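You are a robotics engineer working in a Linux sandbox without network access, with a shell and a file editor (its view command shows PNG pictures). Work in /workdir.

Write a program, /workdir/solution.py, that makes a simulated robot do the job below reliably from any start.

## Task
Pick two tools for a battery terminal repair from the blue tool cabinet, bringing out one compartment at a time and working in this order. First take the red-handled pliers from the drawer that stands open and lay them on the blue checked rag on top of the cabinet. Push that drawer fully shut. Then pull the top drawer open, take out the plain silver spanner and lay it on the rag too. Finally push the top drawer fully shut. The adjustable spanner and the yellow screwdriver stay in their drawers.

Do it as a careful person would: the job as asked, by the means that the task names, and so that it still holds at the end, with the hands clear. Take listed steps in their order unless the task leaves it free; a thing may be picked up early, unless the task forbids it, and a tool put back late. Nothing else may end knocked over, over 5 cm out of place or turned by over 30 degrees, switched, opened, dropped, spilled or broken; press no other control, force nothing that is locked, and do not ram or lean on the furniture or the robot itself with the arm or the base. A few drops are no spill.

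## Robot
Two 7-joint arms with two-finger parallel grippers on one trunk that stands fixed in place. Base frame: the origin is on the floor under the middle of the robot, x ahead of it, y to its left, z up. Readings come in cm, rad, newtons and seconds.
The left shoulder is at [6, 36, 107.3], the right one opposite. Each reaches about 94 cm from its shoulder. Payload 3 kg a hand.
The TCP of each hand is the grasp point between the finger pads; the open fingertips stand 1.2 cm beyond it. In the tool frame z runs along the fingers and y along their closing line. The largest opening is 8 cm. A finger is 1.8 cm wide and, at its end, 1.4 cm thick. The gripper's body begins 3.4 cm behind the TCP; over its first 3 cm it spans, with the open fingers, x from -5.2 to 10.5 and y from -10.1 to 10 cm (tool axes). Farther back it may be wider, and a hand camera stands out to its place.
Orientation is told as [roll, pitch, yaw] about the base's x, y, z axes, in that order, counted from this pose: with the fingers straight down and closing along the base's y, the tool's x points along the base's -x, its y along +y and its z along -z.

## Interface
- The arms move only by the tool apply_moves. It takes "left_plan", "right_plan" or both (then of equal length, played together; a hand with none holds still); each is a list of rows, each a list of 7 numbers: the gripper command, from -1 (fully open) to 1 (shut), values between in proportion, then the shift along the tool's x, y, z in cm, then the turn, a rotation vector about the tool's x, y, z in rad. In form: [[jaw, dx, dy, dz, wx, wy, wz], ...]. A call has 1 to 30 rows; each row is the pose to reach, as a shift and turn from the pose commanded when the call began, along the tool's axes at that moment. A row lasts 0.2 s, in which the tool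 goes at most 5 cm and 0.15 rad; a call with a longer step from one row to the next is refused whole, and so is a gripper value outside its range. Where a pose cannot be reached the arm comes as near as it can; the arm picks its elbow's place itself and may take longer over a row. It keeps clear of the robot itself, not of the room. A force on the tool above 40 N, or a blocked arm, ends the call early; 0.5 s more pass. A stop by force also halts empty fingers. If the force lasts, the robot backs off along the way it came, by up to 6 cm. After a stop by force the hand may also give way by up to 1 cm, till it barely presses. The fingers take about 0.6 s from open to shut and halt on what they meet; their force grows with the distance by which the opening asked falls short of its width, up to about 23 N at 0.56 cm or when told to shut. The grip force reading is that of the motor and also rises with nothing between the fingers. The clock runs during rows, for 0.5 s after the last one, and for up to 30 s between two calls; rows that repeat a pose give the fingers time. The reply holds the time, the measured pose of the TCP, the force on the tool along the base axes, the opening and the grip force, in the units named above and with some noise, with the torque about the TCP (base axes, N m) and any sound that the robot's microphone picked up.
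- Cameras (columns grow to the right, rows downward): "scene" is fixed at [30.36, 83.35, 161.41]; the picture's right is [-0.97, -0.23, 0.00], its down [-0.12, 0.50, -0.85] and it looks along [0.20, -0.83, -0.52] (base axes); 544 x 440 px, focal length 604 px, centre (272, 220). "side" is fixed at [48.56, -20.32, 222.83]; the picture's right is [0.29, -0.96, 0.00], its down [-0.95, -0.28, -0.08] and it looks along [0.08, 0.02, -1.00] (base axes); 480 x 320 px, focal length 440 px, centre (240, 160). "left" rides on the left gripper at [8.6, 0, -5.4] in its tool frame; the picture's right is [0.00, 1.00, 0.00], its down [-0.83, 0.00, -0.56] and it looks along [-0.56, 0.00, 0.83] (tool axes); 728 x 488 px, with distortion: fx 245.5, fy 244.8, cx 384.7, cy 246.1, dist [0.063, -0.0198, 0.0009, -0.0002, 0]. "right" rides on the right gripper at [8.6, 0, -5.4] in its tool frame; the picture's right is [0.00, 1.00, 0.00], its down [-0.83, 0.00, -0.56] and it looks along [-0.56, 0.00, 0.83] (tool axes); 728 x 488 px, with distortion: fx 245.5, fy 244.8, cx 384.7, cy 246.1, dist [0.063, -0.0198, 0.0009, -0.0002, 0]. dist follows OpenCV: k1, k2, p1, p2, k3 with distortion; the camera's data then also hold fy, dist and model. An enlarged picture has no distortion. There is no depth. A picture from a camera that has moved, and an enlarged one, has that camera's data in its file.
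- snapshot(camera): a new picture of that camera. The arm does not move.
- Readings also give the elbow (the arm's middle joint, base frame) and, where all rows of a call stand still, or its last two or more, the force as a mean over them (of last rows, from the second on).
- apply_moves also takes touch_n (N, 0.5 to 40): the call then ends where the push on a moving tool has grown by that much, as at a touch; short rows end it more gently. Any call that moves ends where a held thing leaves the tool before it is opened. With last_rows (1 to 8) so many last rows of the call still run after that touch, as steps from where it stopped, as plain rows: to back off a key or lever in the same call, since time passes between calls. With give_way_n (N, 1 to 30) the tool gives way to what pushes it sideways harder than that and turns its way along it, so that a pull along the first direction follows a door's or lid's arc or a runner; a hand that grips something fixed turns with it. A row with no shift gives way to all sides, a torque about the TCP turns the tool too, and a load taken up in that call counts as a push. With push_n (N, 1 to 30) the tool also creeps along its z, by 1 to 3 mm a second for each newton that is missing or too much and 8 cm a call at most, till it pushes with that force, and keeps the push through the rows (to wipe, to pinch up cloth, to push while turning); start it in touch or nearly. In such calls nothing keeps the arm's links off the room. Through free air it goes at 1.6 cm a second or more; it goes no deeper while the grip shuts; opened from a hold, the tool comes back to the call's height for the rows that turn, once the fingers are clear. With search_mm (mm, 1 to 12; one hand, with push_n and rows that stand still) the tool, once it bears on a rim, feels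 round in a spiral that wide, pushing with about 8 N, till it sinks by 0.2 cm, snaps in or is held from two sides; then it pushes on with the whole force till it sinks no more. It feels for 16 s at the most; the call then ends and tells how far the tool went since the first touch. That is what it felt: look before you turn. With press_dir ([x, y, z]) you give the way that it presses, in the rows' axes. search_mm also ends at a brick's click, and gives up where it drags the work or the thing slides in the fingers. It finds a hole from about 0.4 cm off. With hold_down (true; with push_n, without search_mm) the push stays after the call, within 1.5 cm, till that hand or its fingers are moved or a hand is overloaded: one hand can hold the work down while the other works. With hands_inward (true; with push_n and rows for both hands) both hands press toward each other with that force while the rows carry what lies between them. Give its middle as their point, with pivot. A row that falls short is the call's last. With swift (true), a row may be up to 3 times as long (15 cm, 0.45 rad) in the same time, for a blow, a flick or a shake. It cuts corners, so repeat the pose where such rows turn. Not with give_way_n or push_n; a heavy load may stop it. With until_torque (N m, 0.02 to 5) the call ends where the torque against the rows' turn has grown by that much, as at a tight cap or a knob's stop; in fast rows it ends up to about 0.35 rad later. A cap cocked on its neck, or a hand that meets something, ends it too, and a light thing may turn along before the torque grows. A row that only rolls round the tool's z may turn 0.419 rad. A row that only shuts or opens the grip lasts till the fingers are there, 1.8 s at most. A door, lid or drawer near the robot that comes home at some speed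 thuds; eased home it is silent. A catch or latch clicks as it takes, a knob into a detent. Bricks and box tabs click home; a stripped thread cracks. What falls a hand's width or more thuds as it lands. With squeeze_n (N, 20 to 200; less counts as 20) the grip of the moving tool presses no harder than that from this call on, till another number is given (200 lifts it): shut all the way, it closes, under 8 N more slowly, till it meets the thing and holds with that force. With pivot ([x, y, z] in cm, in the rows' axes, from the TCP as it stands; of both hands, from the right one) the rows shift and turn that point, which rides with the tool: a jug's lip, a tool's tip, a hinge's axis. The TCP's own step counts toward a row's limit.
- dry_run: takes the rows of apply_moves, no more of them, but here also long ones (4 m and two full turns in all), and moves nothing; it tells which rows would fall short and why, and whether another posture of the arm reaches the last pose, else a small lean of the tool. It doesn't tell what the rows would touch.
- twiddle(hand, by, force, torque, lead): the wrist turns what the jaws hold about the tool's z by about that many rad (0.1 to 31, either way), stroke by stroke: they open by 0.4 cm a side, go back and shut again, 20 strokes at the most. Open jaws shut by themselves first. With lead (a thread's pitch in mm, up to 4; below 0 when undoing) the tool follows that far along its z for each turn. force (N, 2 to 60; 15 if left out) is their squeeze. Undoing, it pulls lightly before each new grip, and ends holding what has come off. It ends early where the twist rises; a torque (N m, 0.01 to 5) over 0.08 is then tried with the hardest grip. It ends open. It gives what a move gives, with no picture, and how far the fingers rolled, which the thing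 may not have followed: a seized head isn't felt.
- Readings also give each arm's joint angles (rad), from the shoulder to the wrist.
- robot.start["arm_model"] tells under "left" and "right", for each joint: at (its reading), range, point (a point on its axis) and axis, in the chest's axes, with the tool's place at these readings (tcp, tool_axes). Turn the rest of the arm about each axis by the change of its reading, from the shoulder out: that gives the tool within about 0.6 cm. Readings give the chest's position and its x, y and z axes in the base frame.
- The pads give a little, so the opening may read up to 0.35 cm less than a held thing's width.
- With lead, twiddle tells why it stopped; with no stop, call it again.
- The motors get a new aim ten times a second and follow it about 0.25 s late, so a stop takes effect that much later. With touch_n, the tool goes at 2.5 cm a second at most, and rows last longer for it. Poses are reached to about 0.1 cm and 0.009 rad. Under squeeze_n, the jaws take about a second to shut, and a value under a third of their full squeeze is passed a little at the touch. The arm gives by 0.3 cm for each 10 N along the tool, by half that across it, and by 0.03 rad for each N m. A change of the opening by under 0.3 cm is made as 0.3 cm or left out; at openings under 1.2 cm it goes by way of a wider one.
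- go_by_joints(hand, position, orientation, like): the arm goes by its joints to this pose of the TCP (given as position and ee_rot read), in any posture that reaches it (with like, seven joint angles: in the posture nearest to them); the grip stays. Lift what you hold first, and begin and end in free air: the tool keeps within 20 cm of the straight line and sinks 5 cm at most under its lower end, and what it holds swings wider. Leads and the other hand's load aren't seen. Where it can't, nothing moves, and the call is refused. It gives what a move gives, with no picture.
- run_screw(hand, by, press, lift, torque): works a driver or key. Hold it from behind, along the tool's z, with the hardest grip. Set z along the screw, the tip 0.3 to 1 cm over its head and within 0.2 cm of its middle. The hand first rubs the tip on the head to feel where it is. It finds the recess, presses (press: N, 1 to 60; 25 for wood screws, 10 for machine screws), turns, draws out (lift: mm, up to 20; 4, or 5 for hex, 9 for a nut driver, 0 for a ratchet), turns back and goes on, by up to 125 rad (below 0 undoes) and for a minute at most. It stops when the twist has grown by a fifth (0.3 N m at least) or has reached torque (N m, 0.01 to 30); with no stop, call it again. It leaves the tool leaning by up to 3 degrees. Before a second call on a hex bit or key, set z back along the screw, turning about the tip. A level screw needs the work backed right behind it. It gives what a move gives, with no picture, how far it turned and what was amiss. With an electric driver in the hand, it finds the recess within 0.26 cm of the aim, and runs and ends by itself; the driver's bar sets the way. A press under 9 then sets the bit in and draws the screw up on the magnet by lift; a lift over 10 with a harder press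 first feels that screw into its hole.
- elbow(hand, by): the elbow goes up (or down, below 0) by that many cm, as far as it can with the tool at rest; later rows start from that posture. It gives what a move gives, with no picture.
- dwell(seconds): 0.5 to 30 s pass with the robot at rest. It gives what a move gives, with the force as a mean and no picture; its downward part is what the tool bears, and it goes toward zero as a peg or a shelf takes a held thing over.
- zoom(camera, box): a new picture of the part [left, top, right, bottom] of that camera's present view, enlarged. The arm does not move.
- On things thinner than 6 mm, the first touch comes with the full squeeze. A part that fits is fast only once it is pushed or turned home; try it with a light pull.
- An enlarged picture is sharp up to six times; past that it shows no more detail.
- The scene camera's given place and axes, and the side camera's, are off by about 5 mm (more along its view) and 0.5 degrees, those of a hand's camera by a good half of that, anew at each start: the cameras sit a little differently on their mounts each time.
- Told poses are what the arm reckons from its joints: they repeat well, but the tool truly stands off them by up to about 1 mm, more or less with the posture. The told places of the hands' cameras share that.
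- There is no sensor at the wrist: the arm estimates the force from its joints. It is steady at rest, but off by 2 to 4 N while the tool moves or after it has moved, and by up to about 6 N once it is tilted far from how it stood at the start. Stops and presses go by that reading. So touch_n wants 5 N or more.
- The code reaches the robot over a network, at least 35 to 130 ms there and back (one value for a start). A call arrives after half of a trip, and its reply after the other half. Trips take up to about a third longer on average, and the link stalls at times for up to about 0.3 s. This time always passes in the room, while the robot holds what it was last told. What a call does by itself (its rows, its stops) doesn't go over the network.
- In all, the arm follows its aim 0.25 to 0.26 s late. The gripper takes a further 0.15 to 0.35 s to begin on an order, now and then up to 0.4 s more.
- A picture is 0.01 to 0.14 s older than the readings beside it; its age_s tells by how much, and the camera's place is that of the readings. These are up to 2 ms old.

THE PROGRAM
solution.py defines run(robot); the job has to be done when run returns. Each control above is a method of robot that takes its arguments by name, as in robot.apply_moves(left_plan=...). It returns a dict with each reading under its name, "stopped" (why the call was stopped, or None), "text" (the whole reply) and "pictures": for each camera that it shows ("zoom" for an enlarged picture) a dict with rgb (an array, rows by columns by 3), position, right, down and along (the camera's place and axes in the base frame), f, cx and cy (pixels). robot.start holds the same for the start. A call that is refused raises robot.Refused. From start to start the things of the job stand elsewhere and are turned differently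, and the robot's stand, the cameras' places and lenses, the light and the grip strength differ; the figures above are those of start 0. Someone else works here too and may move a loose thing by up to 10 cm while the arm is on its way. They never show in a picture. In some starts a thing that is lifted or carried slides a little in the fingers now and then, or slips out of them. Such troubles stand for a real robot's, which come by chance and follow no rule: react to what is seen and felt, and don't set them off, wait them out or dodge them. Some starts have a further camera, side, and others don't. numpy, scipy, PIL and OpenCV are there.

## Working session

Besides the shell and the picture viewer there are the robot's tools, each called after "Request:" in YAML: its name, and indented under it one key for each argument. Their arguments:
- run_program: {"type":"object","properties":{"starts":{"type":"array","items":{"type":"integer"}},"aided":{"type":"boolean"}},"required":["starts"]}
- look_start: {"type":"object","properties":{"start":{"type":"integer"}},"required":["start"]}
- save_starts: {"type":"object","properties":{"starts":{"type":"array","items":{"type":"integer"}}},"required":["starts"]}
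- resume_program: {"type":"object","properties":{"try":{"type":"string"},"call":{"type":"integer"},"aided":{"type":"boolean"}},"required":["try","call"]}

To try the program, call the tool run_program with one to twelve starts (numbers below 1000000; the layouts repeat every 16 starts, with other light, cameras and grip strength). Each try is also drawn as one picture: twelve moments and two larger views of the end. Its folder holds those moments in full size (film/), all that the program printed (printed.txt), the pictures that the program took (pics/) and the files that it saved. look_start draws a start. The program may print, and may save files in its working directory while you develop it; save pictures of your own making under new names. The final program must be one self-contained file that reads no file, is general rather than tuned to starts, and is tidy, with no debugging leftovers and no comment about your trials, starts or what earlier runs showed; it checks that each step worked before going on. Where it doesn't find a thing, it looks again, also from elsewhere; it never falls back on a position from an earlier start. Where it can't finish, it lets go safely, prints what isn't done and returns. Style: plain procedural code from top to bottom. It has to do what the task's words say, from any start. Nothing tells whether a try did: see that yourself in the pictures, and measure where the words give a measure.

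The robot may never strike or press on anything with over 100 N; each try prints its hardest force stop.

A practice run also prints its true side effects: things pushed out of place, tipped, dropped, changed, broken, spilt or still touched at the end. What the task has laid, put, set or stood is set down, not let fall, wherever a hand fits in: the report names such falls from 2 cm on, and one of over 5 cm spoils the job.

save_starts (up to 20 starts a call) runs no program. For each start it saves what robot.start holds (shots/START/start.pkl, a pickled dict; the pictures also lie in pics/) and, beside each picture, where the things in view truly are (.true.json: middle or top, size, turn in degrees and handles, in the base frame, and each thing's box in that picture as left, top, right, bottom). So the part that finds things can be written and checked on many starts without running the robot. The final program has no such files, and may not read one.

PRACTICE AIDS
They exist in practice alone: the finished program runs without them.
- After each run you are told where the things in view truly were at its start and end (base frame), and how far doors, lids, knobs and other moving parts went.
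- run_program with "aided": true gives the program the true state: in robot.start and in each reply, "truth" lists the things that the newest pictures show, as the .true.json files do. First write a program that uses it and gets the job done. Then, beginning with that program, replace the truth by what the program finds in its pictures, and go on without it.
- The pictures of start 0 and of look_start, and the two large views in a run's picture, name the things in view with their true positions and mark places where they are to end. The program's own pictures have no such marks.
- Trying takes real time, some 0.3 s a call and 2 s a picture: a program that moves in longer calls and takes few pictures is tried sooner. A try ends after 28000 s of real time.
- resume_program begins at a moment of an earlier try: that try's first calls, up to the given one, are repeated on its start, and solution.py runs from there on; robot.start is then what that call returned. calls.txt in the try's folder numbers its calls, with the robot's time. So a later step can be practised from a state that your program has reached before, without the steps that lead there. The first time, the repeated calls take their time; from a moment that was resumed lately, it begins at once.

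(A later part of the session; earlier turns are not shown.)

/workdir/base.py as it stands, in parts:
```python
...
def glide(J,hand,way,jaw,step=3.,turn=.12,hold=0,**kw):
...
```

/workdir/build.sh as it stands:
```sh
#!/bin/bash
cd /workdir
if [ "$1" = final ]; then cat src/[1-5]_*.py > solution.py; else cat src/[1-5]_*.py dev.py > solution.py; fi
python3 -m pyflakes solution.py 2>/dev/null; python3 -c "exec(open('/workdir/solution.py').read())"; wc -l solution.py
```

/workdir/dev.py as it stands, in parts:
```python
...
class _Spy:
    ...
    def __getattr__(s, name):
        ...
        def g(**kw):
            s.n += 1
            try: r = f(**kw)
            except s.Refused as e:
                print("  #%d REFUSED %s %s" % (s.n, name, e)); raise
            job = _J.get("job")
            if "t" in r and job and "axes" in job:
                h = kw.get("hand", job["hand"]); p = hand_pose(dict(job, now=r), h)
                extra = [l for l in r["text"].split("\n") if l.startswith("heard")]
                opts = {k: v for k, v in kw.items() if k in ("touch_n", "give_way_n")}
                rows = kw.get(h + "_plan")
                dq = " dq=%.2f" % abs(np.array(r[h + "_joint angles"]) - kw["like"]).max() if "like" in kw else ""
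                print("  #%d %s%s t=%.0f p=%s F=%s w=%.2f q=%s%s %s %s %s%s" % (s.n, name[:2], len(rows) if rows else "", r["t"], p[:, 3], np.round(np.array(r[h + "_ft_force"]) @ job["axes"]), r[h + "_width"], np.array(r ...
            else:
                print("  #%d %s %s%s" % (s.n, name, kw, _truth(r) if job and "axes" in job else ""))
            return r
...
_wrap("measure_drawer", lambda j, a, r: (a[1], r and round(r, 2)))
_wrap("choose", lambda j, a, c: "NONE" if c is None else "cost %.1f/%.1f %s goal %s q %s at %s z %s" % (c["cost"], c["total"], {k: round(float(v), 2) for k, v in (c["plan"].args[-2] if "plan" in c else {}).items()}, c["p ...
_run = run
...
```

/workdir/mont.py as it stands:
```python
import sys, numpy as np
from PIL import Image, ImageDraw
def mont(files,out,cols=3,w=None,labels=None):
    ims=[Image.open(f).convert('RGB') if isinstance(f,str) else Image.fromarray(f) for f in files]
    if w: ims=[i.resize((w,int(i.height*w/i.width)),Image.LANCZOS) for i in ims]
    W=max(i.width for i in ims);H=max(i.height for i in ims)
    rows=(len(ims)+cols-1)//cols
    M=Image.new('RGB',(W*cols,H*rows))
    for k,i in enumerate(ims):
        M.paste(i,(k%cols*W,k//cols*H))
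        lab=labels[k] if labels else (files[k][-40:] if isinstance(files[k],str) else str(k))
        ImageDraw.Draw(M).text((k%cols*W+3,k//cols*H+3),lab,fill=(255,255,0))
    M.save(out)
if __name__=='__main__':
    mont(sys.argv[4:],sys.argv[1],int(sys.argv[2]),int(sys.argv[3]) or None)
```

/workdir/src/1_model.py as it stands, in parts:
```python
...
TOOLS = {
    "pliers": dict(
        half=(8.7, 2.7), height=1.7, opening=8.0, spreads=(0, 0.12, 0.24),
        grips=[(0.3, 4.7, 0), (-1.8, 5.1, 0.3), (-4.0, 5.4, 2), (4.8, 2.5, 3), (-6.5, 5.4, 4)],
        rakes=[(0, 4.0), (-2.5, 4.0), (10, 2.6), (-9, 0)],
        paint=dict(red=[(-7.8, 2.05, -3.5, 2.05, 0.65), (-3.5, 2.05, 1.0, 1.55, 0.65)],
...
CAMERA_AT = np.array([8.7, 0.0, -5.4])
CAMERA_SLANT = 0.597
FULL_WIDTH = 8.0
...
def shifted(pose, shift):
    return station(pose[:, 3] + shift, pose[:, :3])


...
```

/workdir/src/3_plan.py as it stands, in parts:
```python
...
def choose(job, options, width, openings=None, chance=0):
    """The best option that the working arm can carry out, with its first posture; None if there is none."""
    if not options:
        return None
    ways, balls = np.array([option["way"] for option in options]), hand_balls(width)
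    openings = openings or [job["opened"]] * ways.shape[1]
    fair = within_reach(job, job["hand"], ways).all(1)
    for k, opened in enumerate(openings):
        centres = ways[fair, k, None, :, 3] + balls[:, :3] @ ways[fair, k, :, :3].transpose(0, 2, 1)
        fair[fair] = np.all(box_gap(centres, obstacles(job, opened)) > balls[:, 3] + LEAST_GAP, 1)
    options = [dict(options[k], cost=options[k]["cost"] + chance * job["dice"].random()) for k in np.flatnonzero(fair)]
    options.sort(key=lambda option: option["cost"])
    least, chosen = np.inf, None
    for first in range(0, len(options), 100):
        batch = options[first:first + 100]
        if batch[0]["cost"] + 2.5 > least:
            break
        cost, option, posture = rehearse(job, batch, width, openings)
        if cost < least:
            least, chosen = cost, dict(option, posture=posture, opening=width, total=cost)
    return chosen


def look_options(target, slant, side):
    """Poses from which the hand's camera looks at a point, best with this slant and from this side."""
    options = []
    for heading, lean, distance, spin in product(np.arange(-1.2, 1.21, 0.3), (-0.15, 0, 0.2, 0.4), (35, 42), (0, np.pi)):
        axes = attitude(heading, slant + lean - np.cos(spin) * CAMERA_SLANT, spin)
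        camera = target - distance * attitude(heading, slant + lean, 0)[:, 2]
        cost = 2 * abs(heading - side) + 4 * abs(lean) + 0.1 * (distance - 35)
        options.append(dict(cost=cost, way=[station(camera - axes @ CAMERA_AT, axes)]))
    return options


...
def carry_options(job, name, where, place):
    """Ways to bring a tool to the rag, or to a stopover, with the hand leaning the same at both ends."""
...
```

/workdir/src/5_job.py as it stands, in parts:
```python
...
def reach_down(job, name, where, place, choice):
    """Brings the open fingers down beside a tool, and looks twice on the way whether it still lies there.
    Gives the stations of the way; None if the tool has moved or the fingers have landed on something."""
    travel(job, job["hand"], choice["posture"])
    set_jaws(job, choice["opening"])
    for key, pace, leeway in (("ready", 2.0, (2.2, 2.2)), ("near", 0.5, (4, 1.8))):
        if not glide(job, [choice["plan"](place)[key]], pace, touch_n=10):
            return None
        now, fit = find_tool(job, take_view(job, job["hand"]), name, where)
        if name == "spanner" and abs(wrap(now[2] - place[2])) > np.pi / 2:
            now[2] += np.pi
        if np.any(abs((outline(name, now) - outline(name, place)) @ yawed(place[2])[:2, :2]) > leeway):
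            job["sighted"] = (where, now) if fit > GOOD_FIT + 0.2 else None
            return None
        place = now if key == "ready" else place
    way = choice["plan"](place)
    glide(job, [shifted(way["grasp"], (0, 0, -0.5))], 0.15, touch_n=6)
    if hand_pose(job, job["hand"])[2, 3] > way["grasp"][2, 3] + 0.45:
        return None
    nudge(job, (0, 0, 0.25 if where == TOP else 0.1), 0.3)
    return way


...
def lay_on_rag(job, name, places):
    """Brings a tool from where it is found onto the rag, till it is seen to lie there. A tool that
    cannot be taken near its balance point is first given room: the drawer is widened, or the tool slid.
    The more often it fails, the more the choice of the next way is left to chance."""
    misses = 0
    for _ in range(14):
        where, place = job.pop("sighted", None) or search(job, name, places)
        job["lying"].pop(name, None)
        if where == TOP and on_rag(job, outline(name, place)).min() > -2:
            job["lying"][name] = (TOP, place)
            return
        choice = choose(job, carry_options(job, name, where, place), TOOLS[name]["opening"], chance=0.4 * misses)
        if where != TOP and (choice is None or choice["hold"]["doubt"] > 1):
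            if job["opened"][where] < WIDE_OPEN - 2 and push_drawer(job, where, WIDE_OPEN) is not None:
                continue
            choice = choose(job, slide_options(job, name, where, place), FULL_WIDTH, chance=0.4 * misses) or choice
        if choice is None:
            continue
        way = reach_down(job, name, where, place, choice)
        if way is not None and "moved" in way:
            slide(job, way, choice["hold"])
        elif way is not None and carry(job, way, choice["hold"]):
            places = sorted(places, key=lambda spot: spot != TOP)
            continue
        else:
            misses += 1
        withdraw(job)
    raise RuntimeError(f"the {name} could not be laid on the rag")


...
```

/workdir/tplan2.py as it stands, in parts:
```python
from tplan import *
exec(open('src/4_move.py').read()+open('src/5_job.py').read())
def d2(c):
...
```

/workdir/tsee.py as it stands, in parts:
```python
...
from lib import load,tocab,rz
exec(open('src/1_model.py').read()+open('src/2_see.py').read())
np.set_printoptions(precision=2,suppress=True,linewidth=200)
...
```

```bash
cd /workdir && ls runs/008_start30/pics | grep png | tr '\n' ' '; grep -n "snapshot" runs/008_start30/log.txt | cut -c1-60 | tr '\n' ';'; cat ttool.py tdraw.py | head -80
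```

```text
000_left.png 000_right.png 000_scene.png 000_side.png 008_left.png 013_left.png 028_left.png 035_left.png 037_left.png 051_left.png 057_left.png 059_left.png 073_left.png 079_left.png 081_left.png 094_left.png 101_left.png 103_left.png 117_left.png 123_left.png 125_left.png 137_left.png 143_left.png 145_left.png 156_left.png 162_left.png 164_left.png 181_left.png 197_left.png 214_left.png 217_left.png 220_left.png 225_left.png 227_left.png 246_left.png 258_left.png 261_left.png 263_left.png 13:  #6 snapshot {'camera': 'left'};21:  #10 snapshot {'camera': 'left'};40:  #21 snapshot {'camera': 'left'};51:  #26 snapshot {'camera': 'left'};54:  #28 snapshot {'camera': 'left'};70:  #39 snapshot {'camera': 'left'};79:  #43 snapshot {'camera': 'left'};82:  #45 snapshot {'camera': 'left'};98:  #56 snapshot {'camera': 'left'};107:  #60 snapshot {'camera': 'left'};110:  #62 snapshot {'camera': 'left'};126:  #73 snapshot {'camera': 'left'};137:  #78 snapshot {'camera': 'left'};140:  #80 snapshot {'camera': 'left'};157:  #92 snapshot {'camera': 'left'};167:  #97 snapshot {'camera': 'left'};170:  #99 snapshot {'camera': 'left'};185:  #109 snapshot {'camera': 'left'};195:  #114 snapshot {'camera': 'left'};198:  #116 snapshot {'camera': 'left'};213:  #126 snapshot {'camera': 'left'};223:  #131 snapshot {'camera': 'left'};226:  #133 snapshot {'camera': 'left'};246:  #148 snapshot {'camera': 'left'};267:  #163 snapshot {'camera': 'left'};287:  #178 snapshot {'camera': 'left'} | span [-22.09 -12.46;293:  #181 snapshot {'camera': 'left'};300:  #184 snapshot {'camera': 'left'};310:  #189 snapshot {'camera': 'left'};313:  #191 snapshot {'camera': 'left'};335:  #208 snapshot {'camera': 'left'};353:  #219 snapshot {'camera': 'left'};360:  #222 snapshot {'camera': 'left'};368:  #224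 snapshot {'camera': 'left'};from tdraw import *
import time
def show(run,n,hand,names,where,opened,rag=(24.9,-4.2,0.05)):
    job=J.setdefault(run,None) or job_of(run); J[run]=job
    job['opened']=list(opened); job['rag']=np.array(rag); v=view_of(job,f'{run}/pics/{n:03d}_{hand}.png'); job['lying']={}
    tool=np.array([v['down']*0,v['down']*0,v['down']*0]); 
    ax=v['axes']@np.array([[0,1,0],[-.83,0,-.56],[-.56,0,.83]]); tcp=v['at']-ax@CAMERA_AT
    b=np.r_[hand_balls(8),[(0,s*4.7,.3,1.2) for s in(-1,1)]]; b[:,:3]=tcp+b[:,:3]@ax.T; v['balls']=b[np.linalg.norm(b[:,:3]-v['at'],axis=1)>b[:,3]+2.8]
    if where==TOP: find_rag(job,[v])
    o=[run[-7:],n,where if where!=TOP else 'TOP']
    for name in names:
        pl,fit=find_tool(job,v,name,where); o+=['|',name[:5],pl[:2],round(np.degrees(wrap(pl[2]))),pl[3],'fit %.2f'%fit]
        if fit>.35: job['lying'][name]=(where,pl)
    print(*o)
J={}
if __name__=='__main__':
  for n in (6,16,26,36,46): show('runs/006_start14',n,'left',['adjustable spanner','pliers','spanner'],1,(0,30))
  for n in (31,41): show('runs/006_start14',n,'left',['pliers','spanner'],TOP,(0,30))
  for n in (105,116): show('runs/006_start15',n,'right',['screwdriver','spanner','pliers'],0,(36.5,0))
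  for r,n,o in ((15,111,(36.5,0)),(13,132,(36.5,0)),(13,63,(0,36.5))): show(f'runs/006_start{r}',n,'right',['pliers','spanner'],TOP,o)
  for n in (105,112): show('runs/006_start13',n,'right',['screwdriver','spanner'],0,(36.5,0))
import sys, re; from lib import *
exec(''.join(open(f'/workdir/src/{n}').read() for n in ('1_model.py','2_see.py','3_plan.py','4_move.py','5_job.py')))
def job_of(run):
    n=int(run.split('start')[-1]); s,T,c=load(n if n<36 else n%16)
    pics={cam:loadpic(f'{run}/pics/000_{cam}.png') for cam in ('scene','side','left','right') if glob.glob(f'{run}/pics/000_{cam}.png')}
    job=dict(now=s,model=s['arm_model'],chest=np.array(s['chest position']),dice=np.random.default_rng(0),hand='right',jaw=-1.,opened=[0.,0.],rag=None,lying={},laid=[])
    fit_cabinet(job,pics); return job
def view_of(job,path):
    v=make_view(job,path.split('_')[-1][:-4],loadpic(path)); v['balls']=v['balls'][:0]; return v
if __name__=='__main__':
    job=job_of('runs/006_start13'); v=view_of(job,'runs/006_start13/pics/148_right.png')
    out=np.arange(-1,12,0.3)
    x,y=np.meshgrid(FRONT_X-out,np.linspace(-26,26,27),indexing='ij'); line=np.stack([x,y,np.full(x.shape,HANDLE_Z[0])],-1)
    rgb=sample(v['rgb'],project(v,line)[0])
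    for o,r in zip(out,rgb): print(round(o,1),np.median(r,0),np.round(np.median(blueness(r)),2))
```

```bash
cd /workdir && mkdir -p keep && cp -r runs/008_start30 runs/008_start3 keep/ && cd runs/008_start30/pics && python3 /workdir/mont.py /workdir/tmp/m.png 2 728 214_left.png 217_left.png 094_left.png 225_left.png
```

```text
(no output)
```

View /workdir/tmp/m.png

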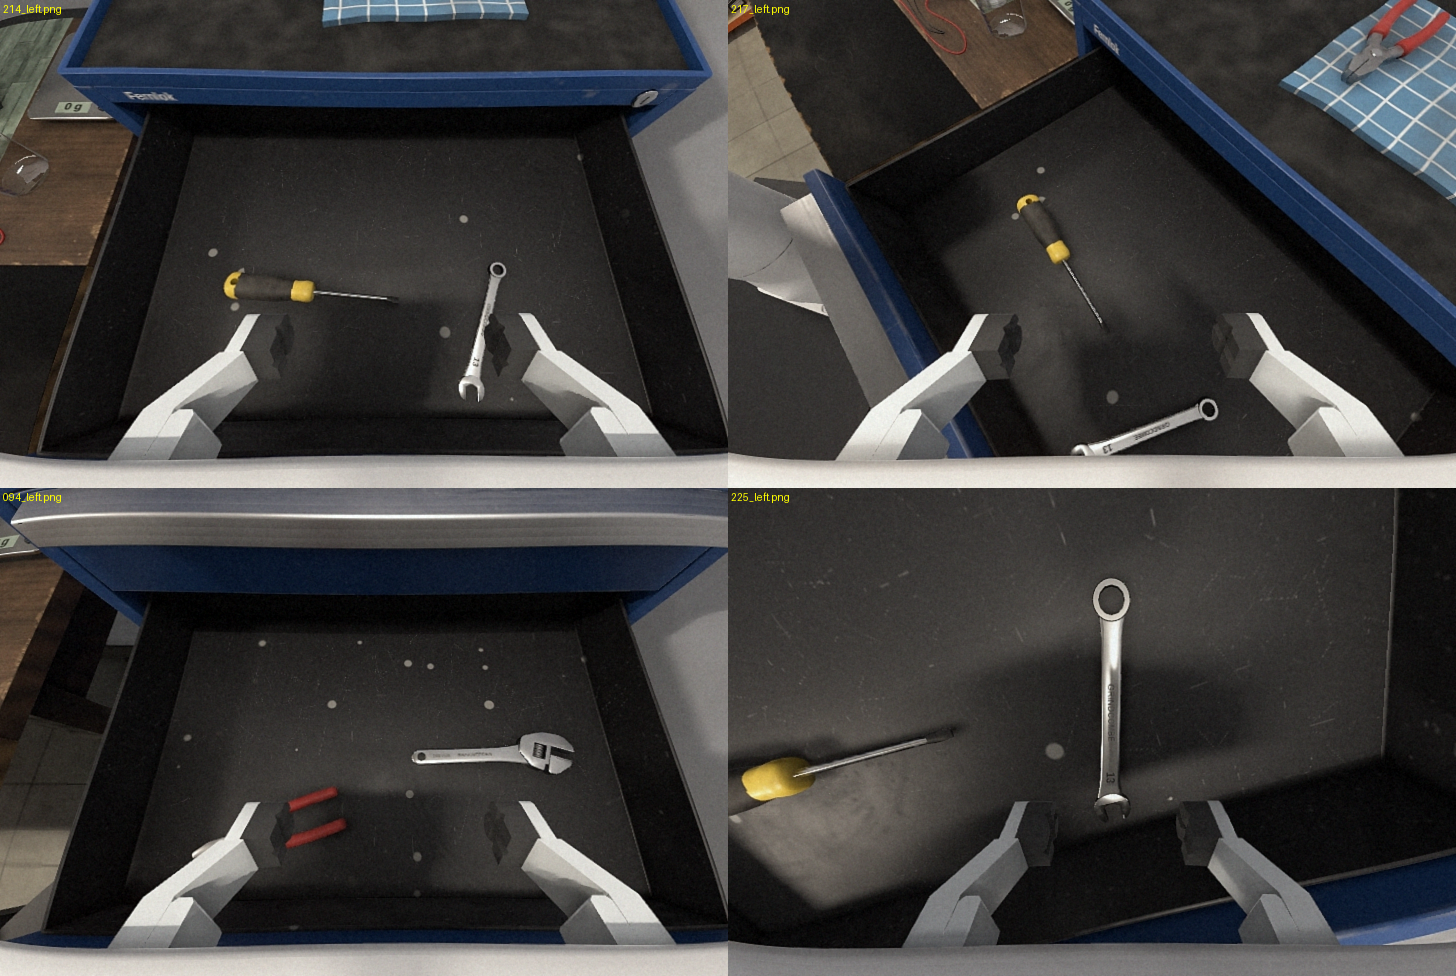

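```bash
cd /workdir && python3 - <<'E'
import re
def sub(f,a,b,n=1):
    s=open(f).read(); assert s.count(a)>=1,(f,a); open(f,'w').write(s.replace(a,b))
sub('src/1_model.py','CAMERA_SLANT = 0.597','VIEW_SLANT = 0.36')
sub('src/3_plan.py','CAMERA_SLANT','VIEW_SLANT')
sub('src/3_plan.py',', opening=width, total=cost)',', opening=width)')
sub('dev.py','"cost %.1f/%.1f %s goal %s q %s at %s z %s" % (c["cost"], c["total"], ','"cost %.1f %s goal %s q %s at %s z %s" % (c["cost"], ')
sub('dev.py','w=%.2f q=','w=%.2f g=%.0f q=')
sub('dev.py','r[h + "_width"], np.array','r[h + "_width"], r[h + "_grasp_force"], np.array')
sub('src/5_job.py','''    glide(job, [shifted(way["grasp"], (0, 0, -0.5))], 0.15, touch_n=6)
''','''    if glide(job, [shifted(way["grasp"], (0, 0, 0.3))], 0.15, touch_n=6):
        glide(job, [shifted(way["grasp"], (0, 0, -0.4))], 0.07, touch_n=6)
''')
sub('src/5_job.py','for _ in range(14):','for _ in range(20):')
sub('src/5_job.py','''        choice = choose(job, carry_options(job, name, where, place), TOOLS[name]["opening"], chance=0.4 * misses)''','''        chance = min(0.4 * misses, 1.6)
        choice = choose(job, carry_options(job, name, where, place), TOOLS[name]["opening"], chance=chance)''')
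sub('src/5_job.py','FULL_WIDTH, chance=0.4 * misses)','FULL_WIDTH, chance=chance)')
E
./build.sh
```

```text
1243 solution.py
```

Request:
run_program:
  starts: [110,100,101,102,103,104,105,106,107,108,109,111]
  aided: true

```text
start 110: the program ran to its end; ended at 362 s after 134 calls; force stops 0; side effects: none; picture: runs/009_start110/film.png
truly, at the start (base frame, cm): pliers middle [44.6, 36.1, 73.7], turned 104.0 degrees; blue checked rag middle [82.3, 58.0, 96.3], its own corners [[64.8, 57.0, 96.3], [82.5, 41.0, 96.3], [98.8, 58.8, 96.3], [81.1, 74.8, 96.3]], 100% lying open; second tool cabinet drawer middle [51.8, 33.4, 75.5], slid to 30.0 (shut 0.0, open 37.5); top tool cabinet drawer middle [73.0, 54.7, 86.3], slid to 0.0 (shut 0.0, open 37.5)
truly, at the end (base frame, cm): pliers middle [79.4, 61.0, 97.1], turned 48.0 degrees; blue checked rag middle [82.3, 58.0, 96.3], its own corners [[64.8, 57.0, 96.3], [82.5, 41.0, 96.3], [98.8, 58.8, 96.3], [81.1, 74.8, 96.3]], 100% lying open; second tool cabinet drawer middle [73.0, 54.7, 75.5], slid to -0.0 (shut 0.0, open 37.5); top tool cabinet drawer middle [73.0, 54.7, 86.3], slid to -0.0 (shut 0.0, open 37.5); spanner middle [84.4, 54.2, 96.8], turned -132.0 degrees
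truly, parts that move: second tool cabinet drawer slides from 0 (shut) to 375 (open) mm: 300 at the start, -0 to 362.5 on the way, -0 at the end; top tool cabinet drawer slides from 0 (shut) to 375 (open) mm: 0 at the start, 0 to 370.8 on the way, -0 at the end; third tool cabinet drawer slides from 0 (shut) to 375 (open) mm: 0 at the start, 0 to 0 on the way, 0 at the end; fourth tool cabinet drawer slides from 0 (shut) to 375 (open) mm: 0 at the start, 0 to 0 on the way, 0 at the end
Done: the pliers and the spanner lie on the rag and both drawers are shut.

start 100: the program ran to its end; ended at 604 s after 230 calls; force stops 0; side effects: none; picture: runs/009_start100/film.png
truly, at the start (base frame, cm): pliers middle [50.3, -3.8, 73.7], turned -65.0 degrees; blue checked rag middle [94.2, -12.2, 96.3], its own corners [[81.1, -0.5, 96.3], [82.3, -24.4, 96.3], [106.4, -23.4, 96.3], [105.3, 0.5, 96.3]], 100% lying open; second tool cabinet drawer middle [55.3, -8.0, 75.5], slid to 30.0 (shut 0.0, open 37.5); top tool cabinet drawer middle [85.3, -8.0, 86.3], slid to 0.0 (shut 0.0, open 37.5)
truly, at the end (base frame, cm): pliers middle [91.3, -21.1, 97.1], turned -177.0 degrees; blue checked rag middle [94.2, -12.2, 96.3], its own corners [[81.1, -0.5, 96.3], [82.4, -24.4, 96.3], [106.5, -23.4, 96.3], [105.3, 0.5, 96.3]], 100% lying open; second tool cabinet drawer middle [85.3, -8.0, 75.5], slid to -0.0 (shut 0.0, open 37.5); top tool cabinet drawer middle [85.3, -8.0, 86.3], slid to -0.0 (shut 0.0, open 37.5); spanner middle [92.2, -8.0, 96.8], turned 4.0 degrees
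truly, parts that move: second tool cabinet drawer slides from 0 (shut) to 375 (open) mm: 300 at the start, -0 to 370.8 on the way, -0 at the end; top tool cabinet drawer slides from 0 (shut) to 375 (open) mm: 0 at the start, 0 to 370.9 on the way, -0 at the end; third tool cabinet drawer slides from 0 (shut) to 375 (open) mm: 0 at the start, 0 to 0 on the way, 0 at the end; digital scale tare button slides from 0 (shut) to 2 (open) mm: -0 at the start, -0 to -0 on the way, -0 at the end; fourth tool cabinet drawer slides from 0 (shut) to 375 (open) mm: 0 at the start, 0 to 0 on the way, 0 at the end
Done: the pliers and the spanner lie on the rag and both drawers are shut.

start 101: the program ran to its end; ended at 301 s after 120 calls; force stops 0; side effects: none; picture: runs/009_start101/film.png
truly, at the start (base frame, cm): pliers middle [67.5, -5.6, 73.7], turned -73.0 degrees; blue checked rag middle [94.2, -17.2, 96.3], its own corners [[81.1, -5.5, 96.3], [82.3, -29.4, 96.3], [106.5, -28.4, 96.3], [105.3, -4.5, 96.3]], 100% lying open; second tool cabinet drawer middle [55.3, -13.0, 75.5], slid to 30.0 (shut 0.0, open 37.5); top tool cabinet drawer middle [85.3, -13.0, 86.3], slid to 0.0 (shut 0.0, open 37.5)
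truly, at the end (base frame, cm): pliers middle [94.3, -23.2, 97.1], turned 3.0 degrees; blue checked rag middle [94.2, -17.2, 96.3], its own corners [[81.1, -5.5, 96.3], [82.3, -29.4, 96.3], [106.4, -28.4, 96.3], [105.3, -4.5, 96.3]], 100% lying open; second tool cabinet drawer middle [85.3, -13.0, 75.5], slid to -0.0 (shut 0.0, open 37.5); top tool cabinet drawer middle [85.3, -13.0, 86.3], slid to -0.0 (shut 0.0, open 37.5); spanner middle [92.7, -13.0, 96.8], turned 3.0 degrees
truly, parts that move: second tool cabinet drawer slides from 0 (shut) to 375 (open) mm: 300 at the start, -0 to 369.9 on the way, -0 at the end; top tool cabinet drawer slides from 0 (shut) to 375 (open) mm: 0 at the start, 0 to 370.8 on the way, -0 at the end; digital scale tare button slides from 0 (shut) to 2 (open) mm: -0 at the start, -0 to -0 on the way, -0 at the end; third tool cabinet drawer slides from 0 (shut) to 375 (open) mm: 0 at the start, 0 to 0 on the way, 0 at the end; fourth tool cabinet drawer slides from 0 (shut) to 375 (open) mm: 0 at the start, 0 to 0 on the way, 0 at the end
Done: the pliers and the spanner lie on the rag and both drawers are shut.

start 102: the program ran to its end; ended at 372 s after 137 calls; force stops 0; side effects: none; picture: runs/009_start102/film.png
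truly, at the start (base frame, cm): pliers middle [52.8, 4.8, 73.7], turned 42.0 degrees; blue checked rag middle [89.2, -17.2, 96.3], its own corners [[76.1, -5.5, 96.3], [77.3, -29.4, 96.3], [101.5, -28.4, 96.3], [100.3, -4.5, 96.3]], 100% lying open; second tool cabinet drawer middle [50.3, -13.0, 75.5], slid to 30.0 (shut 0.0, open 37.5); top tool cabinet drawer middle [80.3, -13.0, 86.3], slid to 0.0 (shut 0.0, open 37.5)
truly, at the end (base frame, cm): pliers middle [89.5, -21.3, 97.1], turned 4.0 degrees; blue checked rag middle [89.2, -17.2, 96.3], its own corners [[76.1, -5.5, 96.3], [77.3, -29.4, 96.3], [101.4, -28.4, 96.3], [100.3, -4.5, 96.3]], 100% lying open; second tool cabinet drawer middle [80.3, -13.0, 75.5], slid to -0.0 (shut 0.0, open 37.5); top tool cabinet drawer middle [80.3, -13.0, 86.3], slid to -0.0 (shut 0.0, open 37.5); spanner middle [87.0, -11.7, 96.8], turned -176.0 degrees
truly, parts that move: second tool cabinet drawer slides from 0 (shut) to 375 (open) mm: 300 at the start, -0 to 300 on the way, -0 at the end; top tool cabinet drawer slides from 0 (shut) to 375 (open) mm: 0 at the start, 0 to 370.1 on the way, -0 at the end; third tool cabinet drawer slides from 0 (shut) to 375 (open) mm: 0 at the start, 0 to 0 on the way, 0 at the end; fourth tool cabinet drawer slides from 0 (shut) to 375 (open) mm: 0 at the start, 0 to 0 on the way, 0 at the end
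Done: the pliers and the spanner lie on the rag and both drawers are shut.

start 103: the program ran to its end; ended at 433 s after 171 calls; force stops 0; side effects: none; picture: runs/009_start103/film.png
truly, at the start (base frame, cm): pliers middle [69.7, 3.1, 73.7], turned -48.0 degrees; blue checked rag middle [94.2, -12.2, 96.3], its own corners [[81.1, -0.5, 96.3], [82.3, -24.4, 96.3], [106.5, -23.4, 96.3], [105.3, 0.5, 96.3]], 100% lying open; second tool cabinet drawer middle [55.3, -8.0, 75.5], slid to 30.0 (shut 0.0, open 37.5); top tool cabinet drawer middle [85.3, -8.0, 86.3], slid to 0.0 (shut 0.0, open 37.5)
truly, at the end (base frame, cm): pliers middle [94.5, -18.1, 97.1], turned 3.0 degrees; blue checked rag middle [94.2, -12.2, 96.3], its own corners [[81.1, -0.5, 96.3], [82.3, -24.4, 96.3], [106.4, -23.4, 96.3], [105.3, 0.5, 96.3]], 100% lying open; second tool cabinet drawer middle [85.3, -8.0, 75.5], slid to -0.0 (shut 0.0, open 37.5); top tool cabinet drawer middle [85.3, -8.0, 86.3], slid to -0.0 (shut 0.0, open 37.5); spanner middle [91.8, -8.2, 96.8], turned -175.0 degrees
truly, parts that move: second tool cabinet drawer slides from 0 (shut) to 375 (open) mm: 300 at the start, -0 to 370.8 on the way, -0 at the end; top tool cabinet drawer slides from 0 (shut) to 375 (open) mm: 0 at the start, 0 to 370.5 on the way, -0 at the end; third tool cabinet drawer slides from 0 (shut) to 375 (open) mm: 0 at the start, 0 to 0 on the way, 0 at the end; fourth tool cabinet drawer slides from 0 (shut) to 375 (open) mm: 0 at the start, 0 to 0 on the way, 0 at the end; digital scale tare button slides from 0 (shut) to 2 (open) mm: -0 at the start, -0 to -0 on the way, -0 at the end
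Done: the pliers and the spanner lie on the rag and both drawers are shut.

start 104: the program ran to its end; ended at 290 s after 118 calls; force stops 0; side effects: none; picture: runs/009_start104/film.png
truly, at the start (base frame, cm): pliers middle [52.1, 5.8, 73.7], turned -16.0 degrees; blue checked rag middle [84.2, -12.2, 96.3], its own corners [[71.1, -0.5, 96.3], [72.3, -24.4, 96.3], [96.5, -23.4, 96.3], [95.3, 0.5, 96.3]], 100% lying open; second tool cabinet drawer middle [45.3, -8.0, 75.5], slid to 30.0 (shut 0.0, open 37.5); top tool cabinet drawer middle [75.3, -8.0, 86.3], slid to 0.0 (shut 0.0, open 37.5)
truly, at the end (base frame, cm): pliers middle [84.8, -17.9, 97.1], turned 3.0 degrees; blue checked rag middle [84.2, -12.2, 96.3], its own corners [[71.1, -0.5, 96.3], [72.3, -24.4, 96.3], [96.5, -23.4, 96.3], [95.3, 0.5, 96.3]], 100% lying open; second tool cabinet drawer middle [75.3, -8.0, 75.5], slid to -0.0 (shut 0.0, open 37.5); top tool cabinet drawer middle [75.3, -8.0, 86.3], slid to -0.0 (shut 0.0, open 37.5); spanner middle [83.8, -8.2, 96.8], turned -177.0 degrees
truly, parts that move: second tool cabinet drawer slides from 0 (shut) to 375 (open) mm: 300 at the start, -0 to 300 on the way, -0 at the end; top tool cabinet drawer slides from 0 (shut) to 375 (open) mm: 0 at the start, 0 to 368.3 on the way, -0 at the end; third tool cabinet drawer slides from 0 (shut) to 375 (open) mm: 0 at the start, 0 to 0 on the way, 0 at the end; fourth tool cabinet drawer slides from 0 (shut) to 375 (open) mm: 0 at the start, 0 to 0 on the way, 0 at the end; digital scale tare button slides from 0 (shut) to 2 (open) mm: -0 at the start, -0 to -0 on the way, -0 at the end
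Done: the pliers and the spanner lie on the rag and both drawers are shut.

start 105: the program ran to its end; ended at 412 s after 165 calls; force stops 0; side effects: none; picture: runs/009_start105/film.png
truly, at the start (base frame, cm): pliers middle [41.3, 5.5, 73.7], turned 123.0 degrees; blue checked rag middle [84.2, -12.2, 96.3], its own corners [[71.1, -0.5, 96.3], [72.3, -24.4, 96.3], [96.5, -23.4, 96.3], [95.3, 0.5, 96.3]], 100% lying open; second tool cabinet drawer middle [45.3, -8.0, 75.5], slid to 30.0 (shut 0.0, open 37.5); top tool cabinet drawer middle [75.3, -8.0, 86.3], slid to 0.0 (shut 0.0, open 37.5); adjustable spanner middle [51.1, -21.9, 73.7], turned -88.0 degrees
truly, at the end (base frame, cm): pliers middle [84.3, -16.6, 97.1], turned -176.0 degrees; blue checked rag middle [84.2, -12.2, 96.3], its own corners [[71.1, -0.5, 96.3], [72.4, -24.4, 96.3], [96.5, -23.4, 96.3], [95.3, 0.5, 96.3]], 100% lying open; second tool cabinet drawer middle [75.3, -8.0, 75.5], slid to -0.0 (shut 0.0, open 37.5); top tool cabinet drawer middle [75.3, -8.0, 86.3], slid to -0.0 (shut 0.0, open 37.5); spanner middle [84.8, -8.0, 96.8], turned 3.0 degrees
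truly, parts that move: second tool cabinet drawer slides from 0 (shut) to 375 (open) mm: 300 at the start, -0 to 373.8 on the way, -0 at the end; top tool cabinet drawer slides from 0 (shut) to 375 (open) mm: 0 at the start, 0 to 371.1 on the way, -0 at the end; third tool cabinet drawer slides from 0 (shut) to 375 (open) mm: 0 at the start, 0 to 0 on the way, 0 at the end; fourth tool cabinet drawer slides from 0 (shut) to 375 (open) mm: 0 at the start, 0 to 0 on the way, 0 at the end; digital scale tare button slides from 0 (shut) to 2 (open) mm: -0 at the start, -0 to -0 on the way, -0 at the end
Done: the pliers and the spanner lie on the rag and both drawers are shut.

start 106: the program ran to its end; ended at 274 s after 110 calls; force stops 0; side effects: spanner was let fall 3 cm into its place; picture: runs/009_start106/film.png
truly, at the start (base frame, cm): pliers middle [57.7, 9.0, 73.7], turned 116.0 degrees; blue checked rag middle [94.2, -12.2, 96.3], its own corners [[81.1, -0.5, 96.3], [82.3, -24.4, 96.3], [106.5, -23.4, 96.3], [105.3, 0.5, 96.3]], 100% lying open; second tool cabinet drawer middle [55.3, -8.0, 75.5], slid to 30.0 (shut 0.0, open 37.5); top tool cabinet drawer middle [85.3, -8.0, 86.3], slid to 0.0 (shut 0.0, open 37.5)
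truly, at the end (base frame, cm): pliers middle [92.3, -18.1, 97.1], turned -177.0 degrees; blue checked rag middle [94.2, -12.2, 96.3], its own corners [[81.1, -0.5, 96.3], [82.4, -24.4, 96.3], [106.5, -23.4, 96.3], [105.3, 0.5, 96.3]], 100% lying open; second tool cabinet drawer middle [85.3, -8.0, 75.5], slid to -0.0 (shut 0.0, open 37.5); top tool cabinet drawer middle [85.3, -8.0, 86.3], slid to -0.0 (shut 0.0, open 37.5); spanner middle [90.4, -4.4, 96.8], turned -172.0 degrees
truly, parts that move: second tool cabinet drawer slides from 0 (shut) to 375 (open) mm: 300 at the start, -0 to 300 on the way, -0 at the end; top tool cabinet drawer slides from 0 (shut) to 375 (open) mm: 0 at the start, 0 to 370.2 on the way, -0 at the end; digital scale tare button slides from 0 (shut) to 2 (open) mm: -0 at the start, -0 to -0 on the way, -0 at the end; third tool cabinet drawer slides from 0 (shut) to 375 (open) mm: 0 at the start, 0 to 0 on the way, 0 at the end; fourth tool cabinet drawer slides from 0 (shut) to 375 (open) mm: 0 at the start, 0 to 0 on the way, 0 at the end
Done: the pliers and the spanner lie on the rag and both drawers are shut.

start 107: the program ran to its end; ended at 321 s after 129 calls; force stops 0; side effects: none; picture: runs/009_start107/film.png
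truly, at the start (base frame, cm): pliers middle [53.2, 8.1, 73.7], turned 150.0 degrees; blue checked rag middle [84.2, -12.2, 96.3], its own corners [[71.1, -0.5, 96.3], [72.3, -24.4, 96.3], [96.5, -23.4, 96.3], [95.3, 0.5, 96.3]], 100% lying open; second tool cabinet drawer middle [45.3, -8.0, 75.5], slid to 30.0 (shut 0.0, open 37.5); top tool cabinet drawer middle [75.3, -8.0, 86.3], slid to 0.0 (shut 0.0, open 37.5)
truly, at the end (base frame, cm): pliers middle [84.4, -15.0, 97.1], turned -177.0 degrees; blue checked rag middle [84.2, -12.2, 96.3], its own corners [[71.1, -0.5, 96.3], [72.4, -24.4, 96.3], [96.5, -23.4, 96.3], [95.3, 0.5, 96.3]], 100% lying open; second tool cabinet drawer middle [75.3, -8.0, 75.5], slid to -0.0 (shut 0.0, open 37.5); top tool cabinet drawer middle [75.3, -8.0, 86.3], slid to -0.0 (shut 0.0, open 37.5); spanner middle [83.7, -5.0, 96.8], turned -176.0 degrees
truly, parts that move: second tool cabinet drawer slides from 0 (shut) to 375 (open) mm: 300 at the start, -0 to 300 on the way, -0 at the end; top tool cabinet drawer slides from 0 (shut) to 375 (open) mm: 0 at the start, 0 to 369.9 on the way, -0 at the end; third tool cabinet drawer slides from 0 (shut) to 375 (open) mm: 0 at the start, 0 to 0 on the way, 0 at the end; fourth tool cabinet drawer slides from 0 (shut) to 375 (open) mm: 0 at the start, 0 to 0 on the way, 0 at the end; digital scale tare button slides from 0 (shut) to 2 (open) mm: -0 at the start, -0 to -0 on the way, -0 at the end
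Done: the pliers and the spanner lie on the rag and both drawers are shut.

start 108: the program ran to its end; ended at 513 s after 221 calls; force stops 0; side effects: none; picture: runs/009_start108/film.png
truly, at the start (base frame, cm): pliers middle [56.7, -3.5, 73.7], turned 15.0 degrees; blue checked rag middle [84.2, -12.2, 96.3], its own corners [[71.1, -0.5, 96.3], [72.3, -24.4, 96.3], [96.5, -23.4, 96.3], [95.3, 0.5, 96.3]], 100% lying open; second tool cabinet drawer middle [45.3, -8.0, 75.5], slid to 30.0 (shut 0.0, open 37.5); top tool cabinet drawer middle [75.3, -8.0, 86.3], slid to 0.0 (shut 0.0, open 37.5)
truly, at the end (base frame, cm): pliers middle [84.0, -18.1, 97.1], turned 3.0 degrees; blue checked rag middle [84.2, -12.2, 96.3], its own corners [[71.1, -0.5, 96.3], [72.3, -24.4, 96.3], [96.4, -23.4, 96.3], [95.3, 0.5, 96.3]], 100% lying open; second tool cabinet drawer middle [75.3, -8.0, 75.5], slid to -0.0 (shut 0.0, open 37.5); top tool cabinet drawer middle [75.3, -8.0, 86.3], slid to -0.0 (shut 0.0, open 37.5); spanner middle [82.5, -7.9, 96.8], turned -176.0 degrees
truly, parts that move: second tool cabinet drawer slides from 0 (shut) to 375 (open) mm: 300 at the start, -0 to 300.1 on the way, -0 at the end; top tool cabinet drawer slides from 0 (shut) to 375 (open) mm: 0 at the start, 0 to 370.7 on the way, -0 at the end; digital scale tare button slides from 0 (shut) to 2 (open) mm: -0 at the start, -0 to -0 on the way, -0 at the end; third tool cabinet drawer slides from 0 (shut) to 375 (open) mm: 0 at the start, 0 to 0 on the way, 0 at the end
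Done: the pliers and the spanner lie on the rag and both drawers are shut.

start 109: the program ran to its end; ended at 300 s after 122 calls; force stops 0; side effects: none; picture: runs/009_start109/film.png
truly, at the start (base frame, cm): pliers middle [71.8, 13.1, 73.7], turned 36.0 degrees; blue checked rag middle [94.2, -12.2, 96.3], its own corners [[81.1, -0.5, 96.3], [82.3, -24.4, 96.3], [106.4, -23.4, 96.3], [105.3, 0.5, 96.3]], 100% lying open; second tool cabinet drawer middle [55.3, -8.0, 75.5], slid to 30.0 (shut 0.0, open 37.5); top tool cabinet drawer middle [85.3, -8.0, 86.3], slid to 0.0 (shut 0.0, open 37.5)
truly, at the end (base frame, cm): pliers middle [94.3, -18.0, 97.1], turned 3.0 degrees; blue checked rag middle [94.2, -12.2, 96.3], its own corners [[81.1, -0.5, 96.3], [82.3, -24.4, 96.3], [106.4, -23.4, 96.3], [105.3, 0.5, 96.3]], 100% lying open; second tool cabinet drawer middle [85.3, -8.0, 75.5], slid to -0.0 (shut 0.0, open 37.5); top tool cabinet drawer middle [85.3, -8.0, 86.3], slid to -0.0 (shut 0.0, open 37.5); spanner middle [92.4, -8.1, 96.8], turned 4.0 degrees
truly, parts that move: second tool cabinet drawer slides from 0 (shut) to 375 (open) mm: 300 at the start, -0 to 367.7 on the way, -0 at the end; top tool cabinet drawer slides from 0 (shut) to 375 (open) mm: 0 at the start, 0 to 369.8 on the way, -0 at the end; third tool cabinet drawer slides from 0 (shut) to 375 (open) mm: 0 at the start, 0 to 0 on the way, 0 at the end; digital scale tare button slides from 0 (shut) to 2 (open) mm: -0 at the start, -0 to -0 on the way, -0 at the end; fourth tool cabinet drawer slides from 0 (shut) to 375 (open) mm: 0 at the start, 0 to 0 on the way, 0 at the end
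Done: the pliers and the spanner lie on the rag and both drawers are shut.

start 111: the program ran to its end; ended at 415 s after 168 calls; force stops 0; side effects: none; picture: runs/009_start111/film.png
truly, at the start (base frame, cm): pliers middle [58.6, 11.7, 73.7], turned -30.0 degrees; blue checked rag middle [84.2, -12.2, 96.3], its own corners [[71.1, -0.5, 96.3], [72.3, -24.4, 96.3], [96.4, -23.4, 96.3], [95.3, 0.5, 96.3]], 100% lying open; second tool cabinet drawer middle [45.3, -8.0, 75.5], slid to 30.0 (shut 0.0, open 37.5); top tool cabinet drawer middle [75.3, -8.0, 86.3], slid to 0.0 (shut 0.0, open 37.5); adjustable spanner middle [51.1, -21.9, 73.7], turned -88.0 degrees
truly, at the end (base frame, cm): pliers middle [84.7, -17.6, 97.1], turned 4.0 degrees; blue checked rag middle [84.2, -12.2, 96.3], its own corners [[71.1, -0.5, 96.3], [72.3, -24.4, 96.3], [96.4, -23.4, 96.3], [95.3, 0.5, 96.3]], 100% lying open; second tool cabinet drawer middle [75.3, -8.0, 75.5], slid to -0.0 (shut 0.0, open 37.5); top tool cabinet drawer middle [75.3, -8.0, 86.3], slid to -0.0 (shut 0.0, open 37.5); spanner middle [83.2, -8.0, 96.8], turned -176.0 degrees
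truly, parts that move: second tool cabinet drawer slides from 0 (shut) to 375 (open) mm: 300 at the start, -0 to 369.3 on the way, -0 at the end; top tool cabinet drawer slides from 0 (shut) to 375 (open) mm: 0 at the start, 0 to 369.4 on the way, -0 at the end; third tool cabinet drawer slides from 0 (shut) to 375 (open) mm: 0 at the start, 0 to 0 on the way, 0 at the end; digital scale tare button slides from 0 (shut) to 2 (open) mm: -0 at the start, -0 to -0 on the way, -0 at the end; fourth tool cabinet drawer slides from 0 (shut) to 375 (open) mm: 0 at the start, 0 to 0 on the way, 0 at the end
Done: the pliers and the spanner lie on the rag and both drawers are shut.
```

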